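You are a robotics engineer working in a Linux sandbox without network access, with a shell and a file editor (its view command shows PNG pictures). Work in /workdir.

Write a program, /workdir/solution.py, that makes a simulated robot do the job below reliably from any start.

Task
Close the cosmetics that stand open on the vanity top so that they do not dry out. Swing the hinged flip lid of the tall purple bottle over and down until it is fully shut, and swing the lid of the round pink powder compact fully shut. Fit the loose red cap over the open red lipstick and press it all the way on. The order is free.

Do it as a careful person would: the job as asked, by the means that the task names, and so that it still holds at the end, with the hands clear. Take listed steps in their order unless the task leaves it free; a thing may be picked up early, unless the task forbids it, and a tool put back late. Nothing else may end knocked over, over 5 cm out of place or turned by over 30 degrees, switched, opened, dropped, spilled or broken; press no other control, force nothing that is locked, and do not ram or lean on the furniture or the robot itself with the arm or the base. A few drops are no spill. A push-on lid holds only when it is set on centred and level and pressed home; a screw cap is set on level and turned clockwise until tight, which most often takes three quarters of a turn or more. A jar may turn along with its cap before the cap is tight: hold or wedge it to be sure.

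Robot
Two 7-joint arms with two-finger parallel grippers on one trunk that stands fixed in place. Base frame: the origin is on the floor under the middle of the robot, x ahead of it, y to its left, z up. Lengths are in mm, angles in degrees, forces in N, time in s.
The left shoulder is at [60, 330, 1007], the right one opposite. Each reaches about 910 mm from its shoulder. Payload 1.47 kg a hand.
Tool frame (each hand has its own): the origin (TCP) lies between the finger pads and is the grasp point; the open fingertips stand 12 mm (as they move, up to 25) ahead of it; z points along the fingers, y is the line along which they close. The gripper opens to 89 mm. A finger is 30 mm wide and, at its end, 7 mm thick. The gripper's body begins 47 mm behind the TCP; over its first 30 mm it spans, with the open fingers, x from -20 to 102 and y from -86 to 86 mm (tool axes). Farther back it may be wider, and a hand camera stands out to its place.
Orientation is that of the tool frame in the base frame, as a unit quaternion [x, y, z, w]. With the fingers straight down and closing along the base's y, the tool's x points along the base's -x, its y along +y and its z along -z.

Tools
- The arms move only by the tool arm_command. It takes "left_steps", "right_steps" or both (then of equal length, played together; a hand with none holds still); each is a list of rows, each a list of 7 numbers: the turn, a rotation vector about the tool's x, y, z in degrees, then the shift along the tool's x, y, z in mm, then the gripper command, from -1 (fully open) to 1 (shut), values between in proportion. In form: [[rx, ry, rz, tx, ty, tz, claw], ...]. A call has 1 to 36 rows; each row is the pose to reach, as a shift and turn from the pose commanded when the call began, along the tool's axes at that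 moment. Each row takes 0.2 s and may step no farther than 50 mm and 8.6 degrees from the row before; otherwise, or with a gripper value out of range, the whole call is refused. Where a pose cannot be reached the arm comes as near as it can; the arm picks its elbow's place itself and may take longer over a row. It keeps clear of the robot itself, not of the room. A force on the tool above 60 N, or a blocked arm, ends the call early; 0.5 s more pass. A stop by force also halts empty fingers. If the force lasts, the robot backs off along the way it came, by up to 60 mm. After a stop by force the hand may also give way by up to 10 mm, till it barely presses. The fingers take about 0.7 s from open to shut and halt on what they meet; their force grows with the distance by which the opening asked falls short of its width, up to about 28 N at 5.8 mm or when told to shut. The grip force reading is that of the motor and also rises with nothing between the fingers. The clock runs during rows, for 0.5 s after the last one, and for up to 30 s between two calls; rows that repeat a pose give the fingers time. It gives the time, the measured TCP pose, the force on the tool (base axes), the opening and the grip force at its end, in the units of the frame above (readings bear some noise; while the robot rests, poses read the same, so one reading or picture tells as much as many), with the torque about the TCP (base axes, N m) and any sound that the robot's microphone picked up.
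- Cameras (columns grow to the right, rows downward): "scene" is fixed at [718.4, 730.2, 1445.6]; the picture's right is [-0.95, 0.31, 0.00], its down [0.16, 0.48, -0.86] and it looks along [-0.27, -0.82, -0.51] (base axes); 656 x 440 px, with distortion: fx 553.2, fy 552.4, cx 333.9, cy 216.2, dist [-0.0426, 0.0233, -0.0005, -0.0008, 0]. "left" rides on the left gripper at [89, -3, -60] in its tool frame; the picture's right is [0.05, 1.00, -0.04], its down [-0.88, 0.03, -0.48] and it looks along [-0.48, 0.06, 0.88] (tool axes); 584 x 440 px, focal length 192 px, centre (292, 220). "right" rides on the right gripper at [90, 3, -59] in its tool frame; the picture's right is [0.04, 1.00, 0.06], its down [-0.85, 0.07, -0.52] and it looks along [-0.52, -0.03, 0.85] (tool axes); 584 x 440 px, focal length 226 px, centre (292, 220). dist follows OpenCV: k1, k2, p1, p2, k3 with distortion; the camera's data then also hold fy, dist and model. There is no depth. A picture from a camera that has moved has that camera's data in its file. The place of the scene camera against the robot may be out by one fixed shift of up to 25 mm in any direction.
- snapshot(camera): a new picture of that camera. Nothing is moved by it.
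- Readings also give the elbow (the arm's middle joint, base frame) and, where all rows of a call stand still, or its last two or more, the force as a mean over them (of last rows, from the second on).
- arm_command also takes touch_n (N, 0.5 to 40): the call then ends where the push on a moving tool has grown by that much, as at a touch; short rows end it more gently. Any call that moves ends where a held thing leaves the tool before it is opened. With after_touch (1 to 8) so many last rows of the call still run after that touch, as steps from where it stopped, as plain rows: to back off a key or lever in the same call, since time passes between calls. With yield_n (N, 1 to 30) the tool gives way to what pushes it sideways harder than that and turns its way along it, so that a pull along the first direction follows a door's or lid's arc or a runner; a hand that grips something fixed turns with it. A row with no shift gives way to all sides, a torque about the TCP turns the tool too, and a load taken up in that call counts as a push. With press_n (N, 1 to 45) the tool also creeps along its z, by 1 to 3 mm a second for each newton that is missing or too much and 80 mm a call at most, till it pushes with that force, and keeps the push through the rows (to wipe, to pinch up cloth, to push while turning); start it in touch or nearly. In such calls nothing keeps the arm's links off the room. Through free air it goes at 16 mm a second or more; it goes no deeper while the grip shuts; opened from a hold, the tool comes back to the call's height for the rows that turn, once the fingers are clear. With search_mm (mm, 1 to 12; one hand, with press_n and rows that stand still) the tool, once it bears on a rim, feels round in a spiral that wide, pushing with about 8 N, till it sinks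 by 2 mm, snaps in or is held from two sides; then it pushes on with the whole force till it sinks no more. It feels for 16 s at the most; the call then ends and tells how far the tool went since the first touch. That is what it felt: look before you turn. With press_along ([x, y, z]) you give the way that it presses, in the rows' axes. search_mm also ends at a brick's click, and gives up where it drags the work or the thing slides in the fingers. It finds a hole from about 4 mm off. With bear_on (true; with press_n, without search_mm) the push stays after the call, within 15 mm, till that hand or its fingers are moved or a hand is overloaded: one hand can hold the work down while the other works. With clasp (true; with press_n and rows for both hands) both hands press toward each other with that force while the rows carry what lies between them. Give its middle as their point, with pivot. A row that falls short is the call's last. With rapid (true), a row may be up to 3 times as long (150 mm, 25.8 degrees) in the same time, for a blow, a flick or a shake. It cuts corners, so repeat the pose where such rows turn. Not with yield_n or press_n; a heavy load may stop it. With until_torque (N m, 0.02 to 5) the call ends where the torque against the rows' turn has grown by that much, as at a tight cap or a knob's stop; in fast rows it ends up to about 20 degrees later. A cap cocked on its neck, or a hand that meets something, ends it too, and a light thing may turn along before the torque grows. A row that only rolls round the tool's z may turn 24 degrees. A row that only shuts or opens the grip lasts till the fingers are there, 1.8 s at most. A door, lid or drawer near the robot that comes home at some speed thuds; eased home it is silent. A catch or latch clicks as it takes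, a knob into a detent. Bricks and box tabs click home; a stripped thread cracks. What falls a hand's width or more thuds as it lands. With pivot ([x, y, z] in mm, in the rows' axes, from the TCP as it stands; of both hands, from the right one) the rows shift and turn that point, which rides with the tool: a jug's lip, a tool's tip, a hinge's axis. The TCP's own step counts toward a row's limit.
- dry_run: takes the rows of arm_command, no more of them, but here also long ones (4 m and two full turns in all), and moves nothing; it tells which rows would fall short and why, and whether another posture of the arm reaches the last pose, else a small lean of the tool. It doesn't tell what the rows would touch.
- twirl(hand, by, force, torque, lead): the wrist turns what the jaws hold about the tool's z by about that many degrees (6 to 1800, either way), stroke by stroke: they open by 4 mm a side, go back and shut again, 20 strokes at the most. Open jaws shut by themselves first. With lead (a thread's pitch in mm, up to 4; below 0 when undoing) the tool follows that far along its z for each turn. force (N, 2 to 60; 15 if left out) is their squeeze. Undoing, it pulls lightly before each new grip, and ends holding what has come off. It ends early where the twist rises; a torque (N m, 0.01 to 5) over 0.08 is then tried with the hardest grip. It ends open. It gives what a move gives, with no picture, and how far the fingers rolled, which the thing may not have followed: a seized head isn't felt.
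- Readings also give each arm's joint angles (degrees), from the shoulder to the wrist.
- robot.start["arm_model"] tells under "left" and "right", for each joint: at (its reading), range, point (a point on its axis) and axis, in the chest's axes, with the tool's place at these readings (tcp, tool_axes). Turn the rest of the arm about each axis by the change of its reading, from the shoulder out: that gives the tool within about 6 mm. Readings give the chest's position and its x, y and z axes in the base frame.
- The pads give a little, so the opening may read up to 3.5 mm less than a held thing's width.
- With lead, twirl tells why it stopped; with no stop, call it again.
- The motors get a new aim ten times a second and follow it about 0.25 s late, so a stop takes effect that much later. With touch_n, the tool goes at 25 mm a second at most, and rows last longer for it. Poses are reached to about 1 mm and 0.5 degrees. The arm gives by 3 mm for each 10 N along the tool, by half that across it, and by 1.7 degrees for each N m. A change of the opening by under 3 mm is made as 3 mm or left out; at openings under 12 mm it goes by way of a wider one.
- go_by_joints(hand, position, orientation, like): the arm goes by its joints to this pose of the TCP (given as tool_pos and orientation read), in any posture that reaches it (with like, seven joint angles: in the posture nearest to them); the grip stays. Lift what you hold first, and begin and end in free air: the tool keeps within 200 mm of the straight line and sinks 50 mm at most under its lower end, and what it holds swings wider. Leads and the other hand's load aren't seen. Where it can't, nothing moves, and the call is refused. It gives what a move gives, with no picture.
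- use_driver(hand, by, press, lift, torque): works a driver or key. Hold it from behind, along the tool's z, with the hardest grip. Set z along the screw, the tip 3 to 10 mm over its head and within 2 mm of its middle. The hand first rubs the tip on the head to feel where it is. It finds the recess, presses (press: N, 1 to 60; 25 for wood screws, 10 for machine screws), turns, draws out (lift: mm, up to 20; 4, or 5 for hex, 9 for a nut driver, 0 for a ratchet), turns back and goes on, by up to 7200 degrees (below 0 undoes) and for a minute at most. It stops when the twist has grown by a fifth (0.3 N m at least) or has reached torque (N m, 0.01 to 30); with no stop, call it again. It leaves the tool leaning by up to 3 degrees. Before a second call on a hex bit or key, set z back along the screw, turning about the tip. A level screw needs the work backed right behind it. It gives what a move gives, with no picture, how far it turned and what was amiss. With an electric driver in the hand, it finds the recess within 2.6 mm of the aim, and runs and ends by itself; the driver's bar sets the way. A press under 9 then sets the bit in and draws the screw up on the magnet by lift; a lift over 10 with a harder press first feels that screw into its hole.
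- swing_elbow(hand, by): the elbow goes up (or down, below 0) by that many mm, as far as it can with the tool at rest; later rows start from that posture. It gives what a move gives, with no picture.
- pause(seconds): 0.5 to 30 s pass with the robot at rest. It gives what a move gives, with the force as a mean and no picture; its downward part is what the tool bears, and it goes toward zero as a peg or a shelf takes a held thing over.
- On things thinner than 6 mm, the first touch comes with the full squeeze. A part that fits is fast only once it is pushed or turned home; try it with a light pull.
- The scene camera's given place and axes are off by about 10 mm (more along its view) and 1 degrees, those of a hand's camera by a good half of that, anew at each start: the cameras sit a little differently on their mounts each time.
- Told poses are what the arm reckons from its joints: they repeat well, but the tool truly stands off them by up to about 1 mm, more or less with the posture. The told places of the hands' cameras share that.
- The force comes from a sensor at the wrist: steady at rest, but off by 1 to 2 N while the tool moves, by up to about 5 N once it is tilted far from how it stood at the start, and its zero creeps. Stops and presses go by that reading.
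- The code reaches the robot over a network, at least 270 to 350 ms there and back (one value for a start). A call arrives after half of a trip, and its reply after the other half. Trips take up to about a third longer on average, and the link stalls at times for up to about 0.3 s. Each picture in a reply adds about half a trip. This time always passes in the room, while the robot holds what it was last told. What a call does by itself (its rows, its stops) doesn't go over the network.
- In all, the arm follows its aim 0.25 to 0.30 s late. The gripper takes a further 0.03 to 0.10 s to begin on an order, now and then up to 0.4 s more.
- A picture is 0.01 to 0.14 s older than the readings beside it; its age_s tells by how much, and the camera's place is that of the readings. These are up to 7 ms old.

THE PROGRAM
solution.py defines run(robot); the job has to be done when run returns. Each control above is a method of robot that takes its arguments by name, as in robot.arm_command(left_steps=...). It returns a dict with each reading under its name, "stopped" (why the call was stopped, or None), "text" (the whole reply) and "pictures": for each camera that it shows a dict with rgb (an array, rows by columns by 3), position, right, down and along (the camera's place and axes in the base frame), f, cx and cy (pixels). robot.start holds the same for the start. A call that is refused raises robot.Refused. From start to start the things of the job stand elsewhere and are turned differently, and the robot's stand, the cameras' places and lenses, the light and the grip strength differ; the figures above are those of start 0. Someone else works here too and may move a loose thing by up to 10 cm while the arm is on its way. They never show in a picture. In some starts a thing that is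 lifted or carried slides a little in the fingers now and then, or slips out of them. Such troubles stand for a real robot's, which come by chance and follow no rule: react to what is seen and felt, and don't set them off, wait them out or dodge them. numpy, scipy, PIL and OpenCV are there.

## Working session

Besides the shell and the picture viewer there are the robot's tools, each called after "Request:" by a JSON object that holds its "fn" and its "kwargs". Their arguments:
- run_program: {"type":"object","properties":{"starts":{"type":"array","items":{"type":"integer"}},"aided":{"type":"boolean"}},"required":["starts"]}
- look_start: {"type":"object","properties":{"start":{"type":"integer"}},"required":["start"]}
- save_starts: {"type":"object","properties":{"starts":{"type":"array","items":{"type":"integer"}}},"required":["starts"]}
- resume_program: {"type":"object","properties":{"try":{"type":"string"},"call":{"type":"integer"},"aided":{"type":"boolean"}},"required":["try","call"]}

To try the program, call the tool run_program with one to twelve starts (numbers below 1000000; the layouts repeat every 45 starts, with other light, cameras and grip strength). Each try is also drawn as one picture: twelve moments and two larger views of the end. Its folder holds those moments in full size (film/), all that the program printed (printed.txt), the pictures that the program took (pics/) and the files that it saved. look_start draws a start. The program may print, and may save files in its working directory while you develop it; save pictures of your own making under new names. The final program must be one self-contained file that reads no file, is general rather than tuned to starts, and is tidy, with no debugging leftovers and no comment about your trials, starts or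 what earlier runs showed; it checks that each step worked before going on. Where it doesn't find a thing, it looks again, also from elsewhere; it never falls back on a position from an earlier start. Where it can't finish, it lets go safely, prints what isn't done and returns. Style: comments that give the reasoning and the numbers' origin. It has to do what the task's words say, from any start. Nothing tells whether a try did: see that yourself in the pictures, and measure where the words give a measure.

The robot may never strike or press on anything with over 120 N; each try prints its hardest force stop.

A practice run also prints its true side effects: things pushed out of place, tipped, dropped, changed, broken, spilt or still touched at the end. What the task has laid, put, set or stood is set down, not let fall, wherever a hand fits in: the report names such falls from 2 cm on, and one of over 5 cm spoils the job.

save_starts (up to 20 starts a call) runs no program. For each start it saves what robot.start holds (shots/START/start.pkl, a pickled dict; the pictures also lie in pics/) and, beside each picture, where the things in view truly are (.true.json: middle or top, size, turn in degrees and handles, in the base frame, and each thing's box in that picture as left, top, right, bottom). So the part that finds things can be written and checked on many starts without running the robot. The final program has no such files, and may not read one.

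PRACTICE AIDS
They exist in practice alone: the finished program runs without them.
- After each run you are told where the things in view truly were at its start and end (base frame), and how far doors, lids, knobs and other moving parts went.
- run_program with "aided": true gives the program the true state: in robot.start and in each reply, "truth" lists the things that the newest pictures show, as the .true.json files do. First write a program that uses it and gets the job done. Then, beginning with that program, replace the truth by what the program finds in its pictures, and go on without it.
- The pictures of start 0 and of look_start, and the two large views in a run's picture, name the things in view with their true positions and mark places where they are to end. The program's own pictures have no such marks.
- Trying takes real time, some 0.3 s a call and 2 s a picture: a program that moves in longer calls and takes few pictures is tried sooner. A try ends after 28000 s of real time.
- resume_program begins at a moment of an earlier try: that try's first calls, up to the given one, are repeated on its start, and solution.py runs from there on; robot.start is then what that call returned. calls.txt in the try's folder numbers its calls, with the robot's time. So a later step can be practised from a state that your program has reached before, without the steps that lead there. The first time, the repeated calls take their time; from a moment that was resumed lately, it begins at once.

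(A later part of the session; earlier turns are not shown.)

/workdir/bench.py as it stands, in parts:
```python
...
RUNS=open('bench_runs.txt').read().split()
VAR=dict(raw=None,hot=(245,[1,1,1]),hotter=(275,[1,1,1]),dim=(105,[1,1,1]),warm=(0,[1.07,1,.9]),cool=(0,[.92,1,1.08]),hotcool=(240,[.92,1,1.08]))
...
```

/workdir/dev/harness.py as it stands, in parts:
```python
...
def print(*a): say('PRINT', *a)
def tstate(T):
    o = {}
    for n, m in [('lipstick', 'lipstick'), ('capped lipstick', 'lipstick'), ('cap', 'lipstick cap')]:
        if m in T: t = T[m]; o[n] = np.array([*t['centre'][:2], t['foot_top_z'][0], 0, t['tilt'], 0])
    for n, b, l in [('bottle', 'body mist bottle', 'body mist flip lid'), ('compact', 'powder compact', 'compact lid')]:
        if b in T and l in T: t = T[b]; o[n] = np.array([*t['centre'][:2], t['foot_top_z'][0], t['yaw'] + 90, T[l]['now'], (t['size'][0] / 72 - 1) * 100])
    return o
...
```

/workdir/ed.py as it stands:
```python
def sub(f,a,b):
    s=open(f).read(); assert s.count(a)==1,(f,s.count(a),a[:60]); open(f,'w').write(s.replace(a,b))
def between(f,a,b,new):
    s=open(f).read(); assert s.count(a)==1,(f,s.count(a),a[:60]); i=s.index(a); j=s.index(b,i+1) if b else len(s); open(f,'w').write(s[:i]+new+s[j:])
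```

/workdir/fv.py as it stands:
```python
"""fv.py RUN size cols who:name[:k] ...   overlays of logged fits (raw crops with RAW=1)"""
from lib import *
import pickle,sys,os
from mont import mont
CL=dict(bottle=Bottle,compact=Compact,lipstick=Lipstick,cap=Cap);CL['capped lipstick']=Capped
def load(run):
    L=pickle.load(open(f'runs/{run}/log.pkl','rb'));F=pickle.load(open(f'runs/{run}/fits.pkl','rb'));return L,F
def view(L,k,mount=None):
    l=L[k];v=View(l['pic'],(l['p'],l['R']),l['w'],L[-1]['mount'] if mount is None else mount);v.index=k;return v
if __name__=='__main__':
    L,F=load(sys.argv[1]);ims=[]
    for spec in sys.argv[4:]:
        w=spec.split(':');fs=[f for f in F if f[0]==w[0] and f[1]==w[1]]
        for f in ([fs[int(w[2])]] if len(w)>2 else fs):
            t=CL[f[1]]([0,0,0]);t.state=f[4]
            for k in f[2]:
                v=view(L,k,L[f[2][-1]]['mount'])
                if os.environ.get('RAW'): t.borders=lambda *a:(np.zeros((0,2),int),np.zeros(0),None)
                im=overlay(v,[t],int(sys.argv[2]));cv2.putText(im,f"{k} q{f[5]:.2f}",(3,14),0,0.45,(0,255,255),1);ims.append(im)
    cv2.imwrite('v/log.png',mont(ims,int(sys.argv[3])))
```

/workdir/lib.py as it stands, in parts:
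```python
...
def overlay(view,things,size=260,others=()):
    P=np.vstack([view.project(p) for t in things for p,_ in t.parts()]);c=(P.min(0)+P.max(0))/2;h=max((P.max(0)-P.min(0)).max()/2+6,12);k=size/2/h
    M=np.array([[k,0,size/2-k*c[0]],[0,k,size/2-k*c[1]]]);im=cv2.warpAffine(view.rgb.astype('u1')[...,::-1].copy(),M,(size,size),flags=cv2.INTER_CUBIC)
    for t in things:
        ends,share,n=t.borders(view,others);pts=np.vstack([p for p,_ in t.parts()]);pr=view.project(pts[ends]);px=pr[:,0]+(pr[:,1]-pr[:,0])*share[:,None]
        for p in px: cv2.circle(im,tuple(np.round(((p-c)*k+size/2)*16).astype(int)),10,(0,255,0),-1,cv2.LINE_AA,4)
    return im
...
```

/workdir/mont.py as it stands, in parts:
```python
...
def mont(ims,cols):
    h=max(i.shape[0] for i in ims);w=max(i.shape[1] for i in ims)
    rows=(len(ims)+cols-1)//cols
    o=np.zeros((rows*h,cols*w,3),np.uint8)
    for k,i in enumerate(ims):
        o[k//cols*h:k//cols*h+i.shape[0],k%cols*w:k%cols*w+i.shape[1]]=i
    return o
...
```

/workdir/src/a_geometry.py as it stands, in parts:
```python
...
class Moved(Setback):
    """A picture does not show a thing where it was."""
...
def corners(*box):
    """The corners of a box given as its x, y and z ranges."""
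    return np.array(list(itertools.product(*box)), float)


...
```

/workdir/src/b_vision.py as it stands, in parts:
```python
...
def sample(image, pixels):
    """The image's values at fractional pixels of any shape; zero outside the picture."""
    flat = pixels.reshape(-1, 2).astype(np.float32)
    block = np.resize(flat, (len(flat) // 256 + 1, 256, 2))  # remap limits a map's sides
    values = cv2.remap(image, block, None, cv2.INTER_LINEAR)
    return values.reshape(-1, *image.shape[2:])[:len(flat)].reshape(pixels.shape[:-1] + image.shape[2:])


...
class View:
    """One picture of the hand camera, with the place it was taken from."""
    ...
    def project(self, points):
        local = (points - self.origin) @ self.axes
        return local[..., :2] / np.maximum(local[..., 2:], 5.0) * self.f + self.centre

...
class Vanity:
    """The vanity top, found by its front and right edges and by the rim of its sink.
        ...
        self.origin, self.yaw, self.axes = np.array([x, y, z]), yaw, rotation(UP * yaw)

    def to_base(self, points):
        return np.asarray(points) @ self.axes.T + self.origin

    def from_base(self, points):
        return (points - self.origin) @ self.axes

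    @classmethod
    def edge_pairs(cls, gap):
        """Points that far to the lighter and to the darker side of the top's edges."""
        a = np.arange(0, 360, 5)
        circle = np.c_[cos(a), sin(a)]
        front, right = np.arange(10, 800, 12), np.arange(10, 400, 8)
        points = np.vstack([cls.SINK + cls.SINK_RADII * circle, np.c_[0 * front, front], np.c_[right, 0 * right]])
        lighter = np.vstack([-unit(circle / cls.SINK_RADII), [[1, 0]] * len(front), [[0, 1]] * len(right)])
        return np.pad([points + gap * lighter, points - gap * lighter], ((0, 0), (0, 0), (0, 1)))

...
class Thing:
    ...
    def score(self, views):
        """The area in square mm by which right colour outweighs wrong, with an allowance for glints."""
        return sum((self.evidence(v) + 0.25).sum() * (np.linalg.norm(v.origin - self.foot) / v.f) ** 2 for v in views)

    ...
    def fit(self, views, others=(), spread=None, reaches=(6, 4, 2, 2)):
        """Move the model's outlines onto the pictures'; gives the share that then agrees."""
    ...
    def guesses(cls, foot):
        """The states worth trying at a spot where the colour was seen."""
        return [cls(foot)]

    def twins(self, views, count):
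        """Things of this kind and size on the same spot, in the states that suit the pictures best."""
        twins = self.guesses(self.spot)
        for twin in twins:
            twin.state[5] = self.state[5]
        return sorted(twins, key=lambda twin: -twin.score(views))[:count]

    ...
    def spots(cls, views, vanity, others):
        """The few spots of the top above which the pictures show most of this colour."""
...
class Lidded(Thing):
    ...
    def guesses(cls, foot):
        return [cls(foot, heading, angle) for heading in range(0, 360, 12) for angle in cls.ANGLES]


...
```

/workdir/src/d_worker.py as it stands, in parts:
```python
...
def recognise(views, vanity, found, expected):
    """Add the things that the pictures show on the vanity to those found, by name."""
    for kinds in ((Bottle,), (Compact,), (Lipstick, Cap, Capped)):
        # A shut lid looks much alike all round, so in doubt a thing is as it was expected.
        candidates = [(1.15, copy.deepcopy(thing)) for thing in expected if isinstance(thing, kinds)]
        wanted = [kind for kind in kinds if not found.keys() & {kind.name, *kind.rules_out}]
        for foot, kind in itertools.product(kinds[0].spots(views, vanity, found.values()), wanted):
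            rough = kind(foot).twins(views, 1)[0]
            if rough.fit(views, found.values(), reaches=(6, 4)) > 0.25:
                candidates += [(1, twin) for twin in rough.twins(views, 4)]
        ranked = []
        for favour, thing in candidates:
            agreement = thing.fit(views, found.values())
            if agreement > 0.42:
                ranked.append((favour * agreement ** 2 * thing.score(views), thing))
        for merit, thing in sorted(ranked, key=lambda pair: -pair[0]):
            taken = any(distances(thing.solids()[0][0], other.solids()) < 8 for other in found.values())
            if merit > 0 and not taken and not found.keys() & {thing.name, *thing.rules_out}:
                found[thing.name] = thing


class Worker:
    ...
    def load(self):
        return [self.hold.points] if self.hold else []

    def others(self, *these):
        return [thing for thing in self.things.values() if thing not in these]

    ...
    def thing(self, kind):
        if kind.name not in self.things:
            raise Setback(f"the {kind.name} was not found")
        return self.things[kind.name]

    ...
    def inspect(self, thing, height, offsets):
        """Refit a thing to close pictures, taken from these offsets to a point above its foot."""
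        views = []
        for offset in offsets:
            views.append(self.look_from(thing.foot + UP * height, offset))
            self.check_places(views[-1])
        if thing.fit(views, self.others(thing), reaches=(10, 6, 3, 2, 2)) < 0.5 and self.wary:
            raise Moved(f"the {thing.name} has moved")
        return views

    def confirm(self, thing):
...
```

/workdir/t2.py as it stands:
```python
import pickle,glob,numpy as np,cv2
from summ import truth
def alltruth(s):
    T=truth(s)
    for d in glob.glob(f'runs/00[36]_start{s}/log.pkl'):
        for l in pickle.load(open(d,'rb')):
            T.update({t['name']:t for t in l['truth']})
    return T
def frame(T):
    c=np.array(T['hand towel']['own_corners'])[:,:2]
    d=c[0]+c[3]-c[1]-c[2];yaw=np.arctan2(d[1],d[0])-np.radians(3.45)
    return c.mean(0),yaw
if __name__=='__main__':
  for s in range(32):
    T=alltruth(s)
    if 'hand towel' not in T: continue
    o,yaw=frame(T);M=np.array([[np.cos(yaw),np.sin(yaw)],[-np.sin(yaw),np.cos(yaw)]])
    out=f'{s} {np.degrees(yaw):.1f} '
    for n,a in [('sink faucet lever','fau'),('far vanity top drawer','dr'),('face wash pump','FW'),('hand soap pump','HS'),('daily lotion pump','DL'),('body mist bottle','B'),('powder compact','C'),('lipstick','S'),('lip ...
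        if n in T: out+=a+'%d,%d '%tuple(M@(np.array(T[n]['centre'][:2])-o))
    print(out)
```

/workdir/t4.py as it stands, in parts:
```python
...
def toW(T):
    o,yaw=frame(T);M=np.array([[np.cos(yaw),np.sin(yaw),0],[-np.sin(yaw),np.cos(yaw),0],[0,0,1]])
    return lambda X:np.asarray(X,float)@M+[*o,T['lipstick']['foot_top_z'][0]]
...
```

```bash
cd /workdir && cat src/e_job.py
```

```text
# ---------------------------------------------------------------- the two lids

FINGERTIPS = surface_points(((-15, 15), (-7, 7), (-14, TIP)), 2)  # the shut fingers, in tool axes
# A catch takes up to 42 N at the lid's very edge, so up to 50 N where the fingers bear; the
# robot stops at 60 N.
FIRM = 56


def fingertips_at(point, axes):
    """The pose that puts the lowest edge of the shut fingers at the point."""
    points = FINGERTIPS @ axes.T
    return point - points[points[:, 2] < points[:, 2].min() + 0.1].mean(0), axes


def pushing_pose(thing, angle, axes):
    """The pose in which the shut fingers just touch the outside of a lid at this angle."""
    hinge, along, normal = thing.lid_frame(angle)
    position = fingertips_at(along * thing.PUSH_AT * thing.scale, axes)[0]
    points = (FINGERTIPS @ axes.T + position) / thing.scale
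    out, across, off = (points @ np.c_[along, np.cross(along, normal), normal]).T
    on_lid = (np.hypot(out - thing.RADIUS, across) < thing.RADIUS) | (
        (abs(across) < 5) & (out > 0) & (out < thing.LENGTH))
    return hinge + position + normal * (thing.THICKNESS - off[on_lid].min()) * thing.scale, axes


def press_home(arm, pose):
    """Feel down toward the pose that the hand has on the shut thing, press, and lift off.

    It has caught if it clicked, or if it stays down: a catch holds a lid up by about 3 mm.
    """
    caught = arm.feel_down(shifted(pose, -UP * 9))
    if caught:
        before = arm.pose[0][2]
        arm.press(FIRM)
        if not arm.clicked:
            arm.follow([shifted(arm.pose, UP * 6)], step=3)
            caught = arm.feel_down(shifted(pose, -UP * 9)) and arm.pose[0][2] < before - 2.5
    arm.follow([shifted(arm.pose, UP * 35)], step=7)
    return caught


def push_shut(worker, thing):
    """Push a lid along its arc with the shut fingers and press it into its catch."""
    if thing.name in worker.caught and thing.angle < 4:
        return  # it only seemed open from afar
    ahead = heading_of(thing.foot - SHOULDER)
    # The arc ends at 12 degrees, above the catch. It starts 12 mm off the lid: level with
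    # it while it leans back, else along its normal.
    angles = np.linspace(max(thing.angle, 12), 12, int(abs(thing.angle) / 6) + 2)
    off = 12 * thing.lid_frame(min(angles[0], 90))[2]
    plans = []
    for turn, tilt in itertools.product(range(-75, 76, 15), range(15, 66, 10)):
        arc = [pushing_pose(thing, angle, tool_axes(ahead + turn, tilt)) for angle in angles]
        # Square to the lid, the fingers' flat side lifts it best and their edge can't slip off it.
        askew = cos(ahead + turn - thing.heading) ** 2 * (2 if thing.angle > 90 else 1)
        plans.append(Plan(askew, [shifted(arc[0], off + UP * 30), shifted(arc[0], off)] + arc))
    poses = worker.start_best(plans, worker.solids(thing), 0).poses
    worker.confirm(thing)
    worker.arm.clicked = False
    worker.arm.follow(poses[1:], step=8)
    thing.state[4] = 0
    if not press_home(worker.arm, pushing_pose(thing, 0, poses[0][1])):
        raise Setback(f"the {thing.name}'s lid did not catch")
    worker.caught.add(thing.name)


def swing_by_pinch(worker, compact):
    """Take the compact's lid between the fingers and turn it most of the way down.

    Its hinge is stiffer than its grip on the marble, so a push on the upright lid would
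    only slide it away. A held lid presses the pan onto the top instead.
    """
    arm, radius = worker.arm, compact.RADIUS * compact.scale

    def pinch(angle, slant, side, back=0):
        hinge, along, normal = compact.lid_frame(angle)
        z = np.cross(along, normal) * sin(slant) - along * cos(slant)
        middle = hinge + along * radius + normal * compact.THICKNESS / 2
        # The fingertips go 18 mm in over the lid's rim.
        return middle - z * (radius - 18 + TIP + back), np.c_[np.cross(side * normal, z), side * normal, z]

    plans = []
    for slant, side, end in itertools.product(range(-60, 61, 10), (1, -1), (42, 50, 58, 66)):
        arc = [pinch(angle, slant, side) for angle in np.linspace(compact.angle, end, 14)]
        plans.append(Plan(((end - 42) / 14) ** 2,
                          [pinch(compact.angle, slant, side, 40), *arc, pinch(end, slant, side, 35)], end))
    _, poses, end, _ = worker.start_best(plans, worker.solids(compact) + compact.solids()[:1], 30)
    arm.set_opening(30)
    worker.confirm(compact)
    arm.follow(poses[1:2], step=10)
    try:
        arm.set_opening(0)
        if abs(arm.opening - compact.THICKNESS) > 4.5:
            raise Setback("the fingers missed the compact's lid")
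        arm.follow(poses[2:-1])
        compact.state[4] = end
    finally:
        arm.set_opening(20)
        arm.follow([shifted(arm.pose, -35 * arm.pose[1][:, 2])], step=10)


def close_compact(worker):
    compact = worker.thing(Compact)
    worker.inspect(compact, 25, [(10, -70, 170), (-90, 0, 160), (0, 90, 160)])
    if compact.angle > 68:
        swing_by_pinch(worker, compact)
    push_shut(worker, compact)


def close_bottle(worker):
    bottle = worker.thing(Bottle)
    worker.inspect(bottle, 170, [(-20, -70, 150), (-120, 0, 110), (-20, 100, 130)])
    push_shut(worker, bottle)


# ---------------------------------------------------------------- the lipstick

AROUND_CAP = 36  # an opening that leaves 8 mm on each side of the cap
CLOSE_BY = [(-80, -30, 150), (-20, 80, 150)]  # places to look from: outward, left, up
CLEAR_OF_TIP = Lipstick.HEIGHT + 14


class Hold:
    """How the cap sits in the fingers: the hand's tilt at which it can rest on the top, and the
    spot it then rests on, in tool axes. A lying cap also has a turn against the hand's heading."""

    def __init__(self, tilt, spot=None, turn=None):
        self.tilt, self.turn, axes = tilt, turn, tool_axes(0, tilt)
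        # As a rule the pads' middle, 12 mm ahead of the TCP, is 30 mm above the mouth.
        self.spot = UP * 12 - UP @ axes * 30 if spot is None else spot
        self.points = self.cap(np.zeros(3), 0).parts()[0][0] @ axes + self.spot
        self.row = None  # where the picture showed the cap's far end when it was taken

    def pose(self, spot, heading):
        """The hand's pose, with this heading, that has the cap on the spot."""
        axes = tool_axes(heading, self.tilt)
        return spot - axes @ self.spot, axes

    def cap(self, spot, heading):
        return Cap(spot) if self.turn is None else Cap.lying_on(spot, heading + self.turn)

    def place(self, pose):
        """The spot and the heading that go with a pose of the hand."""
        return pose[0] + pose[1] @ self.spot, heading_of(pose[1][:, 1]) + 90

    def far_end(self, view):
        """The picture row in which the cap ends beyond the fingertips."""
        pixels = view.project(self.points @ view.pose[1].T + view.pose[0])
        end = pixels[pixels[:, 1].argmin()]
        offsets, _ = Cap.measure(view, end + corners(range(-4, 5, 2), [0]), np.tile([0, -1], (5, 1)), 12)
        return end[1] - np.median(offsets)


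def grip(worker, cap, hold):
    """Shut the fingers on the cap and lift it."""
    arm = worker.arm
    arm.set_opening(0)
    if abs(arm.opening - 2 * Cap.RADIUS) < 4:
        worker.hold = hold
        hold.row = hold.far_end(worker.look())
        del worker.things[cap.name]
    else:
        arm.set_opening(AROUND_CAP)
    arm.follow([shifted(arm.pose, UP * 45)], step=12)
    check_grip(worker)


def check_grip(worker):
    """The fingers are told to shut, so they do as soon as the cap is gone."""
    if worker.arm.opening < 2 * Cap.RADIUS - 4:
        worker.hold = None
    if not worker.hold:
        raise Setback("the cap is not in the fingers")


def let_go(worker, thing):
    worker.arm.set_opening(AROUND_CAP)
    worker.hold, worker.things[thing.name] = None, thing
    worker.arm.follow([shifted(worker.arm.pose, UP * 50)], step=12)


def lying_grasp(cap, tilt, turn=0):
    """A plan to take a lying cap, with the fingers' lowest edge 3 mm above the top.

    For a quarter turn to leave the mouth down and the hand above the top, the hand has to
    begin leaning over the closed end by 20 degrees or more, with the camera underneath.
    Otherwise the cap can only be laid down elsewhere.
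    """
    axes, stands, depth = tool_axes(cap.heading + turn, tilt), turn == 0 and tilt <= -20, Cap.RADIUS - 3
    # For standing it up, the slanted pads cross its axis round a point 32 mm from the mouth.
    along = 32 - depth * cos(2 * tilt) / sin(2 * tilt) if stands else Cap.HEIGHT / 2
    pose = fingertips_at(cap.foot + cap.axis * along - UP * depth, axes)
    hold = Hold(tilt + 90, (cap.foot - pose[0]) @ axes) if stands else Hold(tilt, (cap.spot - pose[0]) @ axes, turn)
    return Plan(0 if stands else 15, [shifted(pose, UP * height) for height in (45, 25, 8)], (hold, pose))


def put_down(worker):
    """Set the cap on the nearest free spot that is well in from the top's edges."""
    arm, hold, solids = worker.arm, worker.hold, worker.solids()
    near, facing = hold.place(arm.pose)
    spots = worker.vanity.to_base(corners(range(45, 226, 30), range(75, 286, 30), [0]))
    on_top = solids[1:]
    room = np.minimum(distances(spots, on_top), 60)
    places = [(np.linalg.norm((spot - near)[:2]) / 100 + (60 - free) / 10 + abs(turn) / 60, spot, facing + turn)
              for spot, free in zip(spots, room) if free > 30 for turn in range(-180, 180, 20)]
    if hold.turn is not None:  # lay it only where it can be taken for standing up
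        grasps = [Plan(cost, lying_grasp(hold.cap(*place), -25).poses, place) for cost, *place in places]
        places = [(plan.cost, *plan.note) for plan in worker.rated(grasps, on_top, AROUND_CAP, least=14)]
    plans = [Plan(cost, [hold.pose(spot + UP * height, heading) for height in (45, 8)]) for cost, spot, heading in places]
    poses = worker.start_best(plans, solids, AROUND_CAP).poses
    check_grip(worker)
    landed = arm.feel_down(shifted(poses[-1], -UP * 16))
    check_grip(worker)
    if not landed:
        raise Setback("the cap found no footing")
    let_go(worker, hold.cap(*hold.place(arm.pose)))


def find_mouth(worker, cap):
    """Look at a lying cap's ends and turn its model round if the mouth is at the other one."""
    views = worker.inspect(cap, 0, CLOSE_BY)
    along = level(cap.heading - heading_of(cap.foot - SHOULDER))
    for side in (-1, 1):
        with contextlib.suppress(Setback):  # one end may be out of sight
            views.append(worker.look_from(cap.middle, side * along * 130 + UP * 130))
    votes = 0
    for view, side in itertools.product(views, (-1, 1)):
        end = cap.middle + side * cap.axis * Cap.HEIGHT / 2
        facing = unit(view.origin - end) @ cap.axis * side
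        # Light falls on the mouth's lower lip but not far inside; the closed end is even.
        lip, centre = np.log(sample(view.rgb[..., 0], view.project(end + np.outer([-7, 2], UP))) + 8)
        if facing > 0.3: print("end", side, round(facing, 2), np.exp(lip - centre))
        votes += max(facing - 0.3, 0) * side * (np.log(1.4) - (lip - centre))
    if votes < 0:
        cap.state = Cap.lying_on(cap.spot, cap.heading + 180).state


def right_cap(worker, cap):
    """Take a lying cap and stand it on its mouth, or else lay it so that this can be done next."""
    find_mouth(worker, cap)
    plans = [lying_grasp(cap, tilt, turn) for tilt in range(-35, 66, 5) for turn in (0, 180)]
    hold, pose = worker.start_best(plans, worker.solids(cap), AROUND_CAP).note
    worker.arm.set_opening(AROUND_CAP)
    worker.confirm(cap)
    worker.arm.follow([pose], step=5)
    grip(worker, cap, hold)
    put_down(worker)


def take_cap(worker, cap, lipstick):
    """Pick the cap up with a tilt that also fits in over the lipstick; gives the plans for that."""
    views = worker.inspect(cap, 20, CLOSE_BY[::-1])
    ahead, turns = heading_of(lipstick.foot - SHOULDER), range(-104, 105, 8)
    holds, fittings, picks = [Hold(tilt) for tilt in range(10, 71, 5)], [], []
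    for hold, turn in itertools.product(holds, turns):
        short = max(50, 2 * hold.tilt - 50)  # from so far back the camera sees the lipstick past the cap
        offsets = UP * CLEAR_OF_TIP - level(ahead + turn) * short, UP * CLEAR_OF_TIP, UP * Lipstick.SEAT
        fittings.append(Plan(0, [hold.pose(lipstick.foot + o, ahead + turn) for o in offsets], (hold, turn)))
    fittings = worker.rated(fittings, worker.solids(cap, lipstick), AROUND_CAP)
    if not fittings:
        raise Setback("the hand does not fit in over the lipstick")
    for hold, best in {plan.note[0]: plan for plan in reversed(fittings)}.items():
        picks += [Plan(best.cost + abs(turn - best.note[1]) / 60,
                       [hold.pose(cap.foot + UP * height, ahead + turn) for height in (45, 0, 20, 45)], hold, best.poses)
                  for turn in turns]
    _, poses, hold, _ = worker.start_best(picks, worker.solids(cap), AROUND_CAP)
    worker.arm.set_opening(AROUND_CAP)
    planned = cap.foot
    cap.fit(views + [worker.confirm(cap)], worker.others(cap), [5, 5, 2, 0, 0, 0])
    worker.arm.follow([shifted(poses[1], cap.foot - planned)], step=10)
    grip(worker, cap, hold)
    return [plan._replace(cost=0) for plan in fittings if plan.note[0] is hold]


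def lower_over_sleeve(worker, foot, axes):
    """Lower the cap onto its seat. It clears the lipstick itself by 1.5 mm but the sleeve by
    only 0.3 mm, so it may land on the sleeve's rim; the torque then tells on which side."""
    arm, aim = worker.arm, foot.copy()

    def at(height):
        return aim + UP * height - axes @ worker.hold.spot, axes

    def mouth():
        return worker.hold.place(arm.pose)[0]

    for height in (Lipstick.HEIGHT + 8, Lipstick.HEIGHT + 2, Lipstick.HEIGHT - 6):
        if arm.follow([at(height)], step=3, touch_n=3):
            raise Setback("the cap met the lipstick's tip")
        check_grip(worker)
    for _ in range(10):
        # Short hops from above take up the joints' slack, which is 2 mm after a reversal.
        for height in (Lipstick.RIM + 7.5, Lipstick.RIM + 4.5):
            arm.follow([at(height)], step=3)
        touched = arm.feel_down(at(Lipstick.SEAT - 7))
        check_grip(worker)
        if not touched:
            raise Moved("the lipstick is not under the cap")
        landing = mouth()
        if landing[2] - foot[2] < Lipstick.RIM - 5:
            return
        load = arm.press(14, travel=3)  # enough to ease it over the rim's rounded edge
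        if landing[2] - mouth()[2] > 3:
            aim[:2] = landing[:2]
            arm.feel_down(at(Lipstick.SEAT - 7))
            return
        twist = load[3:] - np.cross(mouth() - arm.pose[0], load[:3])
        print("peck", landing - foot, np.cross(UP, twist) / load[2], load[:3])
        aim[:2] = (landing + 0.7 * unit(np.cross(UP, twist)))[:2]
        arm.follow([shifted(arm.pose, UP * 10)], step=5)
    raise Setback("the cap did not go over the sleeve")


def fit_cap(worker, lipstick, plans):
    """Carry the cap over, put it on and press it for as long as the fingers' friction allows."""
    arm = worker.arm
    poses = worker.start_best(plans, worker.solids(lipstick), AROUND_CAP).poses
    check_grip(worker)
    slide = worker.hold.far_end(worker.confirm(lipstick)) - worker.hold.row
    print("slide", slide)
    if abs(slide) > 2 * (1 + worker.slides):  # two pixels are about a millimetre
        worker.slides += 1
        raise Setback("the cap has slid in the fingers")
    arm.follow(poses[1:2], step=10)
    arm.clicked = False
    try:
        lower_over_sleeve(worker, lipstick.foot, poses[1][1])
    except Setback:
        arm.follow([shifted(arm.pose, UP * (poses[1][0] - arm.pose[0]))], step=5)
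        raise
    print("seat", worker.hold.place(arm.pose)[0] - lipstick.foot, arm.clicked)
    load = arm.press(49, travel=5)
    print("home", worker.hold.place(arm.pose)[0] - lipstick.foot, arm.clicked, load[:3])
    del worker.things[lipstick.name]
    let_go(worker, Capped(lipstick.foot))
    return arm.clicked


def press_cap(worker, capped):
    """Press a cap that sits loosely on its seat from above, with the shut fingers."""
    ahead = heading_of(capped.foot - SHOULDER)
    plans = [Plan(0, [fingertips_at(capped.top + UP * height, tool_axes(ahead + turn, tilt)) for height in (30, 10, 0)])
             for turn, tilt in itertools.product(range(-80, 81, 8), range(20, 71, 10))]
    poses = worker.start_best(plans, worker.solids(capped), 0).poses
    worker.confirm(capped)
    worker.arm.clicked = False
    worker.arm.follow(poses[1:2], step=5)
    if not press_home(worker.arm, poses[2]):
        raise Setback("the cap did not snap on")


def close_lipstick(worker):
    if Capped.name in worker.things:
        capped = worker.thing(Capped)
        worker.inspect(capped, 40, CLOSE_BY)
        if capped.gap < 8:
            return press_cap(worker, capped)
        # It is perched on the sleeve's rim, from where it can be picked as from the top.
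        del worker.things[capped.name]
        worker.things.update({Lipstick.name: Lipstick(capped.foot), Cap.name: Cap(capped.top - UP * Cap.HEIGHT)})
    lipstick = worker.thing(Lipstick)
    for _ in range(2):
        if worker.thing(Cap).lying:
            right_cap(worker, worker.thing(Cap))
    if worker.thing(Cap).lying:
        raise Setback("the cap could not be stood up")
    worker.inspect(lipstick, 30, CLOSE_BY)
    if not fit_cap(worker, lipstick, take_cap(worker, worker.thing(Cap), lipstick)):
        raise Setback("the fingers slid before the cap snapped on")


# ---------------------------------------------------------------- the job

# The compact goes first, since its raised lid is in the way of the rest.
STEPS = {Compact.name: close_compact, Bottle.name: close_bottle, Lipstick.name: close_lipstick}
TRIES = 6


def looks_open(thing):
    """Seen from afar, a lid's angle is good to about 3 degrees."""
    return isinstance(thing, Lipstick) or thing.angle > 9


def run(robot):
    worker = Worker(robot)
    closed, tries, alarm = set(), collections.Counter(), False
    for _ in range(TRIES * len(STEPS)):
        try:
            if not worker.vanity:
                worker.find_vanity()
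            if worker.hold and not alarm:
                put_down(worker)
            worker.withdraw()
            # If a fresh look finds all as it was, the alarm was false and mustn't bar the step again.
            worker.wary = worker.survey() or not alarm
            if worker.hold:
                put_down(worker)
            closed -= {name for name, thing in worker.things.items() if looks_open(thing)}
            todo = [name for name in STEPS if name not in closed and tries[name] < TRIES]
            if not todo:
                break
            for name in sorted(todo, key=lambda name: tries[name] // 2):  # a stubborn one lets the others by
                tries[name] += 1
                STEPS[name](worker)
                closed.add(name)
                worker.wary, alarm = True, False
                worker.withdraw()
        except Setback as setback:
            print(f"Setback: {setback}.")
            alarm = isinstance(setback, Moved)
    with contextlib.suppress(Setback):
        if worker.hold:
            put_down(worker)
    with contextlib.suppress(Setback):
        if worker.vanity:
            worker.withdraw()
    for name in STEPS:
        print(f"The {name} is closed." if name in closed else f"Not done: the {name} is not surely closed.")
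```

```bash
cd /workdir && cat bench.py; cat bench_runs.txt; cat t25.py; cat dev/harness.py; cat lib.py; cat ed.py; cat tr.sh
```

```text
"""bench.py [variants] : recognise+inspect on logged pictures with changed exposure; prints only the bad cases"""
import os;os.environ['OMP_NUM_THREADS']=os.environ['OPENBLAS_NUM_THREADS']='1'
from fv import *
import multiprocessing as mp
cv2.setNumThreads(1)
from t2 import frame
from t4 import toW
RUNS=open('bench_runs.txt').read().split()
VAR=dict(raw=None,hot=(245,[1,1,1]),hotter=(275,[1,1,1]),dim=(105,[1,1,1]),warm=(0,[1.07,1,.9]),cool=(0,[.92,1,1.08]),hotcool=(240,[.92,1,1.08]))
def case(a):
    run,var=a;L,F=load(run);T=pickle.load(open(f'runs/{run}/truth0.pkl','rb'));van=Vanity(*toW(T)([-287,45,0]),np.degrees(frame(T)[1]))
    gain=1
    if VAR[var]:
        v=view(L,3);p=v.project(van.to_base(corners(range(10,250,8),range(10,230,8),[0])));g=np.percentile(sample(v.rgb,p)[sample(v.free,p)>.99][:,1],70)
        gain=(VAR[var][0]/g if VAR[var][0] else 1)*np.array(VAR[var][1])
    def views(ks):
        o=[]
        for k in ks:
            l=L[k];pic=dict(l['pic']);pic['rgb']=np.clip(pic['rgb']*gain,0,255).astype('u1');o.append(View(pic,(l['p'],l['R']),l['w'],L[ks[-1]]['mount']))
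        return o
    def err(t,k):
        e=t.state-tstate(L[k]['truth'])[t.name.replace('capped ','')];e[3]=wrap(e[3]) if isinstance(t,Lidded) and t.angle>30 else 0;return e
    bad=[];qs=[];sv=sorted({tuple(f[2]) for f in F if f[0]=='recognise'});exp={}
    full=any(f[0]=='inspect' and f[1]=='bottle' for f in F)
    for tag,ks in [('first',sv[0])]+[('last',sv[-1])]*full:
        found={};recognise(views(ks),van,found,exp.values())
        want={'bottle','compact'}|({'lipstick','cap'} if tag=='first' else {'capped lipstick'})
        if set(found)!=want: bad.append(f"{tag} MISSING {want-set(found)} EXTRA {set(found)-want or ''}")
        for n in want&set(found):
            e=err(found[n],ks[-1])
            if (abs(e)>[5,5,5,8,7,7]).any(): bad.append(f"{tag} {n} err {e}")
        if tag=='first':
            exp=found
            for n,t in found.items():
                fs=[f for f in F if f[0]=='inspect' and f[1]==n]
                if fs and n in want:
                    oth=[]
                    for m,s in tstate(L[fs[0][2][-1]]['truth']).items():
                        if m!=n: o=CL[m]([0,0,0]);o.state=s;oth.append(o)
                    vs=views(fs[0][2]);q=t.fit(vs,oth,reaches=(10,6,3,2,2));e=err(t,fs[0][2][-1]);qs.append((n,q,*(t.state-fs[0][4])[:3],e[5]))
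                    if q<0.55 or (abs(t.state-fs[0][4])[:3]>(1 if isinstance(t,Lidded) else .5)).any() or (abs(e[3:])>5).any(): bad.append(f"inspect {n} q{q:.2f} d{(t.state-fs[0][4])[:3]} err {e[3:]}")
                    for v in vs:
                        for x in oth+[t]:
                            if x.is_missing(v,[y for y in oth+[t] if y is not x]): bad.append(f"false missing {x.name}")
    return run,var,bad,qs
if __name__=='__main__':
    vs=sys.argv[1:] or list(VAR);R=mp.Pool(2).map(case,[(r,v) for v in vs for r in RUNS],1);n=0
    for run,var,bad,qs in R:
        if bad and n<25: print(run[4:],var,'; '.join(bad)[:200]);n+=1
    for v in vs: print(v,sum(bool(r[2]) for r in R if r[1]==v),'bad',*[f"{n} q{np.mean(Q[:,0]):.2f}/{np.min(Q[:,0]):.2f} sz{Q[:,4].mean():.1f}" for n in CL for Q in [np.array([q[1:] for r in R if r[1]==v for q in r[3] if q[0]==n])] if len(Q)])
013_start3 013_start7 013_start11 014_start26 014_start0 014_start2 014_start12 014_start9 014_start5 016_start13 016_start20
from bench import *
ims=[]
for spec in sys.argv[1:]:
    run,var,name=spec.split(':');run=[r for r in RUNS if r.endswith('start'+run)][0]
    L,F=load(run);T=pickle.load(open(f'runs/{run}/truth0.pkl','rb'));van=Vanity(*toW(T)([-287,45,0]),np.degrees(frame(T)[1]));gain=1
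    if VAR[var]:
        v=view(L,3);p=v.project(van.to_base(corners(range(10,250,8),range(10,230,8),[0])));g=np.percentile(sample(v.rgb,p)[sample(v.free,p)>.99][:,1],70)
        gain=(VAR[var][0]/g if VAR[var][0] else 1)*np.array(VAR[var][1])
    sv=sorted({tuple(f[2]) for f in F if f[0]=='recognise'});ks=sv[-1] if name[-1]=='!' else sv[0];name=name.strip('!').replace('_',' ');vs=[]
    for k in ks:
        l=L[k];pic=dict(l['pic']);pic['rgb']=np.clip(pic['rgb']*gain,0,255).astype('u1');vs.append(View(pic,(l['p'],l['R']),l['w'],L[ks[-1]]['mount']))
    t=CL[name]([0,0,0]);t.state=tstate(L[ks[-1]]['truth'])[name];u=copy.deepcopy(t);q=u.fit(vs)
    K=type(t) if isinstance(t,Lidded) else Lipstick
    print(spec,'q%.2f'%q,'score %.0f'%u.score(vs),u.state-t.state,'spots',[(s-t.foot)[:2].round().tolist() for s in K.spots(vs,van,4)])
    for v in vs: ims.append(overlay(v,[u],170))
    for v in vs: v.rgb=np.dstack([(v.colours[t.colour]+1)*127]*2+[(v.colours[t.search_colour]+1)*127]);ims.append(overlay(v,[u],170))
cv2.imwrite('v/a.png',mont(ims,6))


# ======== development harness
import pickle, time, traceback, builtins, sys
np.set_printoptions(precision=1, suppress=True, linewidth=200)
LOG = []; TRUTH0 = {}; TRUTH = {}; OUT = []; VIEWS = []
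def say(*a): OUT.append(' '.join(str(x) for x in a))
def print(*a): say('PRINT', *a)
def tstate(T):
    o = {}
    for n, m in [('lipstick', 'lipstick'), ('capped lipstick', 'lipstick'), ('cap', 'lipstick cap')]:
        if m in T: t = T[m]; o[n] = np.array([*t['centre'][:2], t['foot_top_z'][0], 0, t['tilt'], 0])
    for n, b, l in [('bottle', 'body mist bottle', 'body mist flip lid'), ('compact', 'powder compact', 'compact lid')]:
        if b in T and l in T: t = T[b]; o[n] = np.array([*t['centre'][:2], t['foot_top_z'][0], t['yaw'] + 90, T[l]['now'], (t['size'][0] / 72 - 1) * 100])
    return o
class Spy:
    def __init__(s, robot): s._r = robot; s.start = robot.start; s.Refused = robot.Refused; s.n = 0; s.last = {}
    def __getattr__(s, name):
        def call(**kw):
            s.n += 1
            try: r = getattr(s._r, name)(**kw)
            except s.Refused as e:
                say(s.n, name, 'REFUSED', e); LOG.append((name, kw, str(e))); raise
            LOG.append((name, kw, r)); ch = ''
            for t in r.get('truth') or []:
                TRUTH[t['name']] = t; TRUTH0.setdefault(t['name'], t)
                if t['name'] in ('hand towel', 'toothbrush'): continue
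                d = [int(v) for v in t['centre']] + [t.get('tilt'), t.get('yaw')] if 'now' not in t else round(t['now'])
                if s.last.get(t['name'], d) != d: ch += f" |{t['name'][-11:]} {d}"
                s.last[t['name']] = d
            extra = [l.replace('the force on the tool changed by as much as was asked', 'TOUCH').split('; the commanded')[0].replace(' (left hand)', '') for l in r['text'].split('\n') if not l.startswith(('left_', 'right_', 't:', 'chest', 'truth', 'left joints', 'right joints', 'taken', 'stops so'))]
            if name == 'dry_run':
                if 'fall short' in r['text']: say(s.n, 'dry', r['text'][27:150])
            elif name != 'snapshot' and (name != 'pause' or extra or ch):
                z = Rotation.from_quat(r['left_orientation']).as_matrix()[:, 2]
                o = ' '.join(k for k in kw if k in ('touch_n', 'press_n', 'search_mm')) + ('press' if sys._getframe(3).f_code.co_name == 'press' else '')
                say(s.n, 'mv', r['t'], r['left_tool_pos'], 'h%d t%d' % (heading_of(z), np.degrees(np.arccos(-z[2] * .99999))), 'F', r['left_wrist_force'], 'w', r['left_gripper_width'], 'q', [int(v) for v in r['left_joint angles']], o or '', r['left_torque'] if o else '', extra or '', ch)
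            return r
        return call
_fit = Thing.fit
def fit(self, views, *a, **k):
    before = self.state.copy(); q = _fit(self, views, *a, **k); ts = tstate(TRUTH); who = sys._getframe(1).f_code.co_name
    e = self.state - ts[self.name] if self.name in ts and who != 'slide' else None
    if e is not None: e[3] = wrap(e[3])
    if who != 'recognise' or (q > 0.45 and not k):
        say('  fit', who, self.name, [v.index for v in views], 'q%.2f' % q, self.state, 'd', self.state[:3] - before[:3], *(['err', e] if e is not None else []))
    FITS.append((who, self.name, [v.index for v in views], before, self.state.copy(), q))
    return q
FITS = []
Thing.fit = fit
_look = Camera.look
def look(self):
    v = _look(self); v.index = len(VIEWS)
    VIEWS.append(dict(pic=LOG[-1][2]['pictures']['left'], p=v.pose[0], R=v.pose[1], w=self.arm.opening, mount=self.mount.copy(), truth=dict(TRUTH), tag=sys._getframe(2).f_code.co_name, call=len(LOG)))
    return v
Camera.look = look
_rated = Worker.rated
def rated(self, plans, *a, **k):
    r = _rated(self, plans, *a, **k); who = sys._getframe(1).f_code.co_name
    if who == 'start_best': who = sys._getframe(3).f_code.co_name
    if who != 'look_from' or len(r) < 3: say(' plans', who, np.array([p.cost for p in r[:3]]), len(r), 'mount', self.camera.mount)
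    self._r = r
    return r
Worker.rated = rated
_best = Worker.start_best
def start_best(self, plans, *a, **k):
    who = sys._getframe(1).f_code.co_name; t0 = time.process_time()
    r = _best(self, plans, *a, **k); rank = [p is r for p in self._r].index(True)
    z = r.poses[0][1][:, 2]
    if who != 'look_from' or rank or r.cost > 3.5: say(' chose', who, rank, round(r.cost, 1), r.note if np.isscalar(r.note) else '', 'h%d t%d' % (heading_of(z), np.degrees(np.arccos(-z[2] * .99999))), self.arm.joints.round().astype(int), 'cpu %.1f' % (time.process_time() - t0))
    return r
Worker.start_best = start_best
_run = run
def run(robot):
    t0 = time.process_time()
    try: _run(Spy(robot))
    except Exception: say('PRINT CRASH', traceback.format_exc()[-700:])
    say('cpu', time.process_time() - t0)
    open('trace.txt', 'w').write('\n'.join(OUT) + '\n')
    pickle.dump(VIEWS, open('log.pkl', 'wb')); pickle.dump(TRUTH0, open('truth0.pkl', 'wb')); pickle.dump(FITS, open('fits.pkl', 'wb'))
    builtins.print('\n'.join(l[6:] for l in OUT if l.startswith('PRINT')))
import glob
exec(''.join(open(f).read() for f in sorted(glob.glob('/workdir/src/*.py'))))
def overlay(view,things,size=260,others=()):
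    P=np.vstack([view.project(p) for t in things for p,_ in t.parts()]);c=(P.min(0)+P.max(0))/2;h=max((P.max(0)-P.min(0)).max()/2+6,12);k=size/2/h
    M=np.array([[k,0,size/2-k*c[0]],[0,k,size/2-k*c[1]]]);im=cv2.warpAffine(view.rgb.astype('u1')[...,::-1].copy(),M,(size,size),flags=cv2.INTER_CUBIC)
    for t in things:
        ends,share,n=t.borders(view,others);pts=np.vstack([p for p,_ in t.parts()]);pr=view.project(pts[ends]);px=pr[:,0]+(pr[:,1]-pr[:,0])*share[:,None]
        for p in px: cv2.circle(im,tuple(np.round(((p-c)*k+size/2)*16).astype(int)),10,(0,255,0),-1,cv2.LINE_AA,4)
    return im
def tstate(T):
    o={}
    if 'lipstick' in T: t=T['lipstick'];o['lipstick']=np.array([*t['centre'][:2],t['foot_top_z'][0],0,0,0])
    if 'lipstick cap' in T: t=T['lipstick cap'];o['cap']=np.array([*t['centre'][:2],t['foot_top_z'][0],0,0,0])
    for n,b,l,sz in [('bottle','body mist bottle','body mist flip lid',72),('compact','powder compact','compact lid',72)]:
        if b in T and l in T: t=T[b];o[n]=np.array([*t['centre'][:2],t['foot_top_z'][0],t['yaw']+90,T[l]['now'],(t['size'][0]/sz-1)*100])
    return o
np.set_printoptions(precision=1,suppress=True,linewidth=200)
def sub(f,a,b):
    s=open(f).read(); assert s.count(a)==1,(f,s.count(a),a[:60]); open(f,'w').write(s.replace(a,b))
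def between(f,a,b,new):
    s=open(f).read(); assert s.count(a)==1,(f,s.count(a),a[:60]); i=s.index(a); j=s.index(b,i+1) if b else len(s); open(f,'w').write(s[:i]+new+s[j:])
#!/bin/sh
# brief trace: drop plain moves unless they carry remarks
grep -v -E "^[0-9]+ mv .*\] +$" runs/$1/trace.txt | grep -v -E "^[0-9]+ dry" | sed -E 's/ q \[[^]]*\]//; s/  +/ /g' | cut -c1-${2:-230}
```

```bash
cd /workdir && cat > t26.py <<'EOF'
from bench import *
run,var,name=sys.argv[1].split(':');run=[r for r in RUNS if r.endswith('start'+run)][0]
L,F=load(run);T=pickle.load(open(f'runs/{run}/truth0.pkl','rb'));van=Vanity(*toW(T)([-287,45,0]),np.degrees(frame(T)[1]));gain=1
if VAR[var]:
    v=view(L,3);p=v.project(van.to_base(corners(range(10,250,8),range(10,230,8),[0])));g=np.percentile(sample(v.rgb,p)[sample(v.free,p)>.99][:,1],70)
    gain=(VAR[var][0]/g if VAR[var][0] else 1)*np.array(VAR[var][1])
def views(ks):
    o=[]
    for k in ks:
        l=L[k];pic=dict(l['pic']);pic['rgb']=np.clip(pic['rgb']*gain,0,255).astype('u1');o.append(View(pic,(l['p'],l['R']),l['w'],L[ks[-1]]['mount']))
    return o
sv=sorted({tuple(f[2]) for f in F if f[0]=='recognise'});ks=sv[0];vs=views(ks)
t=CL[name]([0,0,0]);t.state=tstate(L[ks[-1]]['truth'])[name];u=copy.deepcopy(t);q=u.fit(vs)
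print('true-start fit',q,u.score(vs),u.state-t.state)
found={};recognise(vs,van,found,[]);w=found[name];print('found',w.state-t.state,copy.deepcopy(w).fit(vs),w.score(vs))
oth=[found['bottle']]
for foot in type(t).spots(vs,van,oth):
    rough=type(t)(foot).twins(vs,1)[0];print('spot',foot-t.foot,rough.state[3:5]-t.state[3:5]);q=rough.fit(vs,oth,reaches=(6,4));print(' rough',q,rough.state-t.state)
    if q>.25:
        for tw in rough.twins(vs,6): s=tw.state.copy();sc=tw.score(vs);q=tw.fit(vs,oth);print('   twin',(s-t.state)[3:5],round(sc),'->',round(q,2),round(tw.score(vs)),tw.state-t.state)
ims=[overlay(v,[u],200) for v in vs]+[overlay(v,[w],200) for v in vs]
for v in vs: v.rgb=np.dstack([(v.colours[t.colour]+1)*127]*3)
ims+=[overlay(v,[u],200) for v in vs]+[overlay(v,[w],200) for v in vs]
cv2.imwrite('v/a.png',mont(ims,6))
EOF
python3 t26.py 2:hot:compact
```

```text
true-start fit 0.592391304347826 6763.481740680168 [ 0.6  1.7  0.8  0.8  0.5 -2.4]
found [  0.7   1.5   0.7 -32.2 -24.3  -2.8] 0.5096618357487923 7681.736438021654
spot [0.4 2.4 0. ] [-53.  -17.1]
 rough 0.4931506849315068 [  0.4   1.1   0.2 -59.3 -16.4  -2.7]
   twin [-41.  -17.1] 7448 -> 0.49 7216 [  0.5   1.1   0.5 -56.4 -16.1  -3.5]
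   twin [-53.  -17.1] 7412 -> 0.49 7170 [  0.5   1.    0.6 -59.9 -16.1  -3.6]
   twin [-65.  -17.1] 7346 -> 0.49 7084 [  0.5   1.    0.6 -61.5 -16.   -3.9]
   twin [-29.  -17.1] 7251 -> 0.52 7682 [  0.7   1.5   0.7 -32.2 -24.3  -2.8]
   twin [-17.  -17.1] 7117 -> 0.52 6601 [  0.7   1.6   0.9 -12.6 -10.7  -2.6]
   twin [-77.  -17.1] 6933 -> 0.5 7065 [  0.4   0.9   0.9 -65.8 -16.6  -4.1]
spot [-34.9  52.2   0. ] [163.  -42.1]
 rough 0.10725552050473186 [-38.9  57.3   0.4 162.9 -32.2   3.5]
spot [ -78.2 -147.     0. ] [-89.    2.9]
 rough 0.07329842931937172 [ -85.4 -153.1    0.3  -72.6   14.9    2.4]
spot [-33.4  28.3   0. ] [211.  -42.1]
 rough 0.1296928327645051 [-33.4  23.4   0.3 197.  -43.8   3.4]
```

View /workdir/v/a.png

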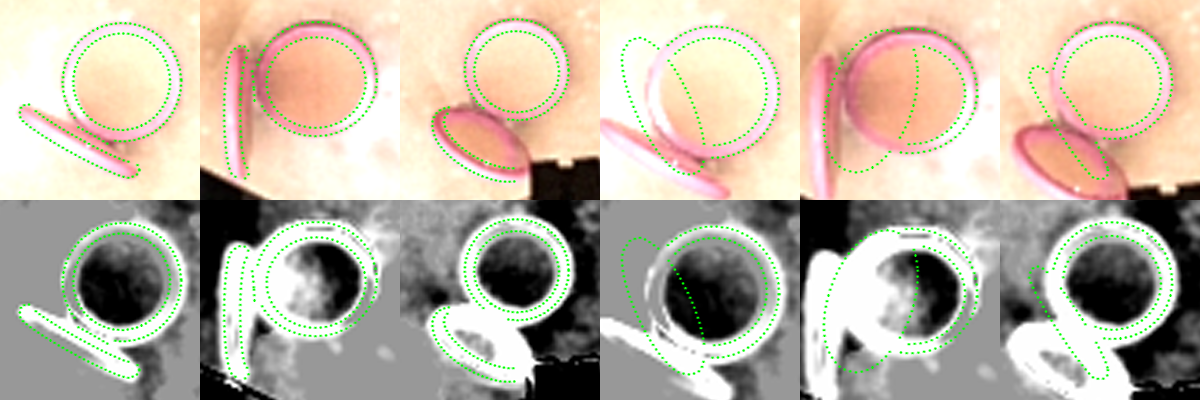

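```bash
cd /workdir && python3 - <<'EOF'
from ed import *
between('src/b_vision.py','    def twins(self, views, count):','    @classmethod\n    def spots','''    def twins(self, views):
        """Things of this kind and size on the same spot: for each angle the one that suits the
        pictures best, and the best of them first."""
        twins, best = self.guesses(self.spot), {}
        for twin in twins:
            twin.state[5] = self.state[5]
        for twin in sorted(twins, key=lambda twin: -twin.score(views)):
            best.setdefault(twin.angle, twin)
        return list(best.values())

''')
sub('src/d_worker.py','kind(foot).twins(views, 1)[0]','kind(foot).twins(views)[0]')
sub('src/d_worker.py','rough.twins(views, 4)]','rough.twins(views)]')
sub('src/d_worker.py','''        if thing.fit(views, self.others(thing), reaches=(10, 6, 3, 2, 2)) < 0.5 and self.wary:
            raise Moved(f"the {thing.name} has moved")
        return views
''','''
        def refitted(model):
            return model.fit(views, self.others(thing), reaches=(10, 6, 3, 2, 2)), model.state

        fits = [refitted(thing)]
        if fits[0][0] < 0.72:  # a right fit agrees better; a lid may have been mistaken from afar
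            fits += map(refitted, thing.twins(views))
        agreement, thing.state = max(fits, key=lambda fit: fit[0])
        if agreement < 0.5 and self.wary:
            raise Moved(f"the {thing.name} has moved")
        return views
''')
EOF
time python3 bench.py
```

```text
start26 hot last compact err [ 0.5  1.4 -1.9  0.   7.2 -1.7]
start7 hotter first compact err [   0.3    0.9   -2.2    0.  -106.8   -2.2]; inspect compact q0.62 d[-0.2 -0.3 -5.4] err [   0.  -104.4   -1.3]
start11 hotter inspect compact q0.53 d[-0.  -0.1 -0.2] err [0.2 0.2 0.1]
start26 hotter last MISSING {'compact'} EXTRA 
start2 hotter first compact err [  1.4   2.4  -1.9   0.  -94.8  -0.3]; inspect compact q0.47 d[-0.5 -0.  -1.2] err [   0.  -101.8   -1.5]; last MISSING {'compact'} EXTRA 
start5 hotter inspect compact q0.54 d[ 0.4 -0.  -0.1] err [-0.8  0.9 -2.1]
start11 hotcool false missing compact
raw 0 bad bottle q0.82/0.73 sz-0.2 compact q0.86/0.78 sz-1.2 lipstick q0.87/0.77 sz0.1 cap q1.00/1.00 sz0.1
hot 1 bad bottle q0.83/0.73 sz-0.3 compact q0.80/0.68 sz-1.2 lipstick q0.88/0.76 sz0.1 cap q1.00/0.97 sz0.1
hotter 5 bad bottle q0.82/0.73 sz-0.3 compact q0.63/0.47 sz-1.2 lipstick q0.87/0.74 sz0.2 cap q0.99/0.90 sz0.1
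dim 0 bad bottle q0.82/0.73 sz-0.3 compact q0.87/0.78 sz-1.2 lipstick q0.87/0.78 sz0.1 cap q1.00/1.00 sz0.1
warm 0 bad bottle q0.82/0.73 sz-0.3 compact q0.86/0.78 sz-1.2 lipstick q0.87/0.77 sz0.1 cap q1.00/1.00 sz0.1
cool 0 bad bottle q0.82/0.73 sz-0.3 compact q0.86/0.78 sz-1.2 lipstick q0.88/0.78 sz0.1 cap q1.00/1.00 sz0.1
hotcool 1 bad bottle q0.83/0.73 sz-0.3 compact q0.81/0.70 sz-1.2 lipstick q0.87/0.76 sz0.1 cap q1.00/1.00 sz0.1
real	4m54.531s
user	9m43.454s
sys	0m1.423s
```

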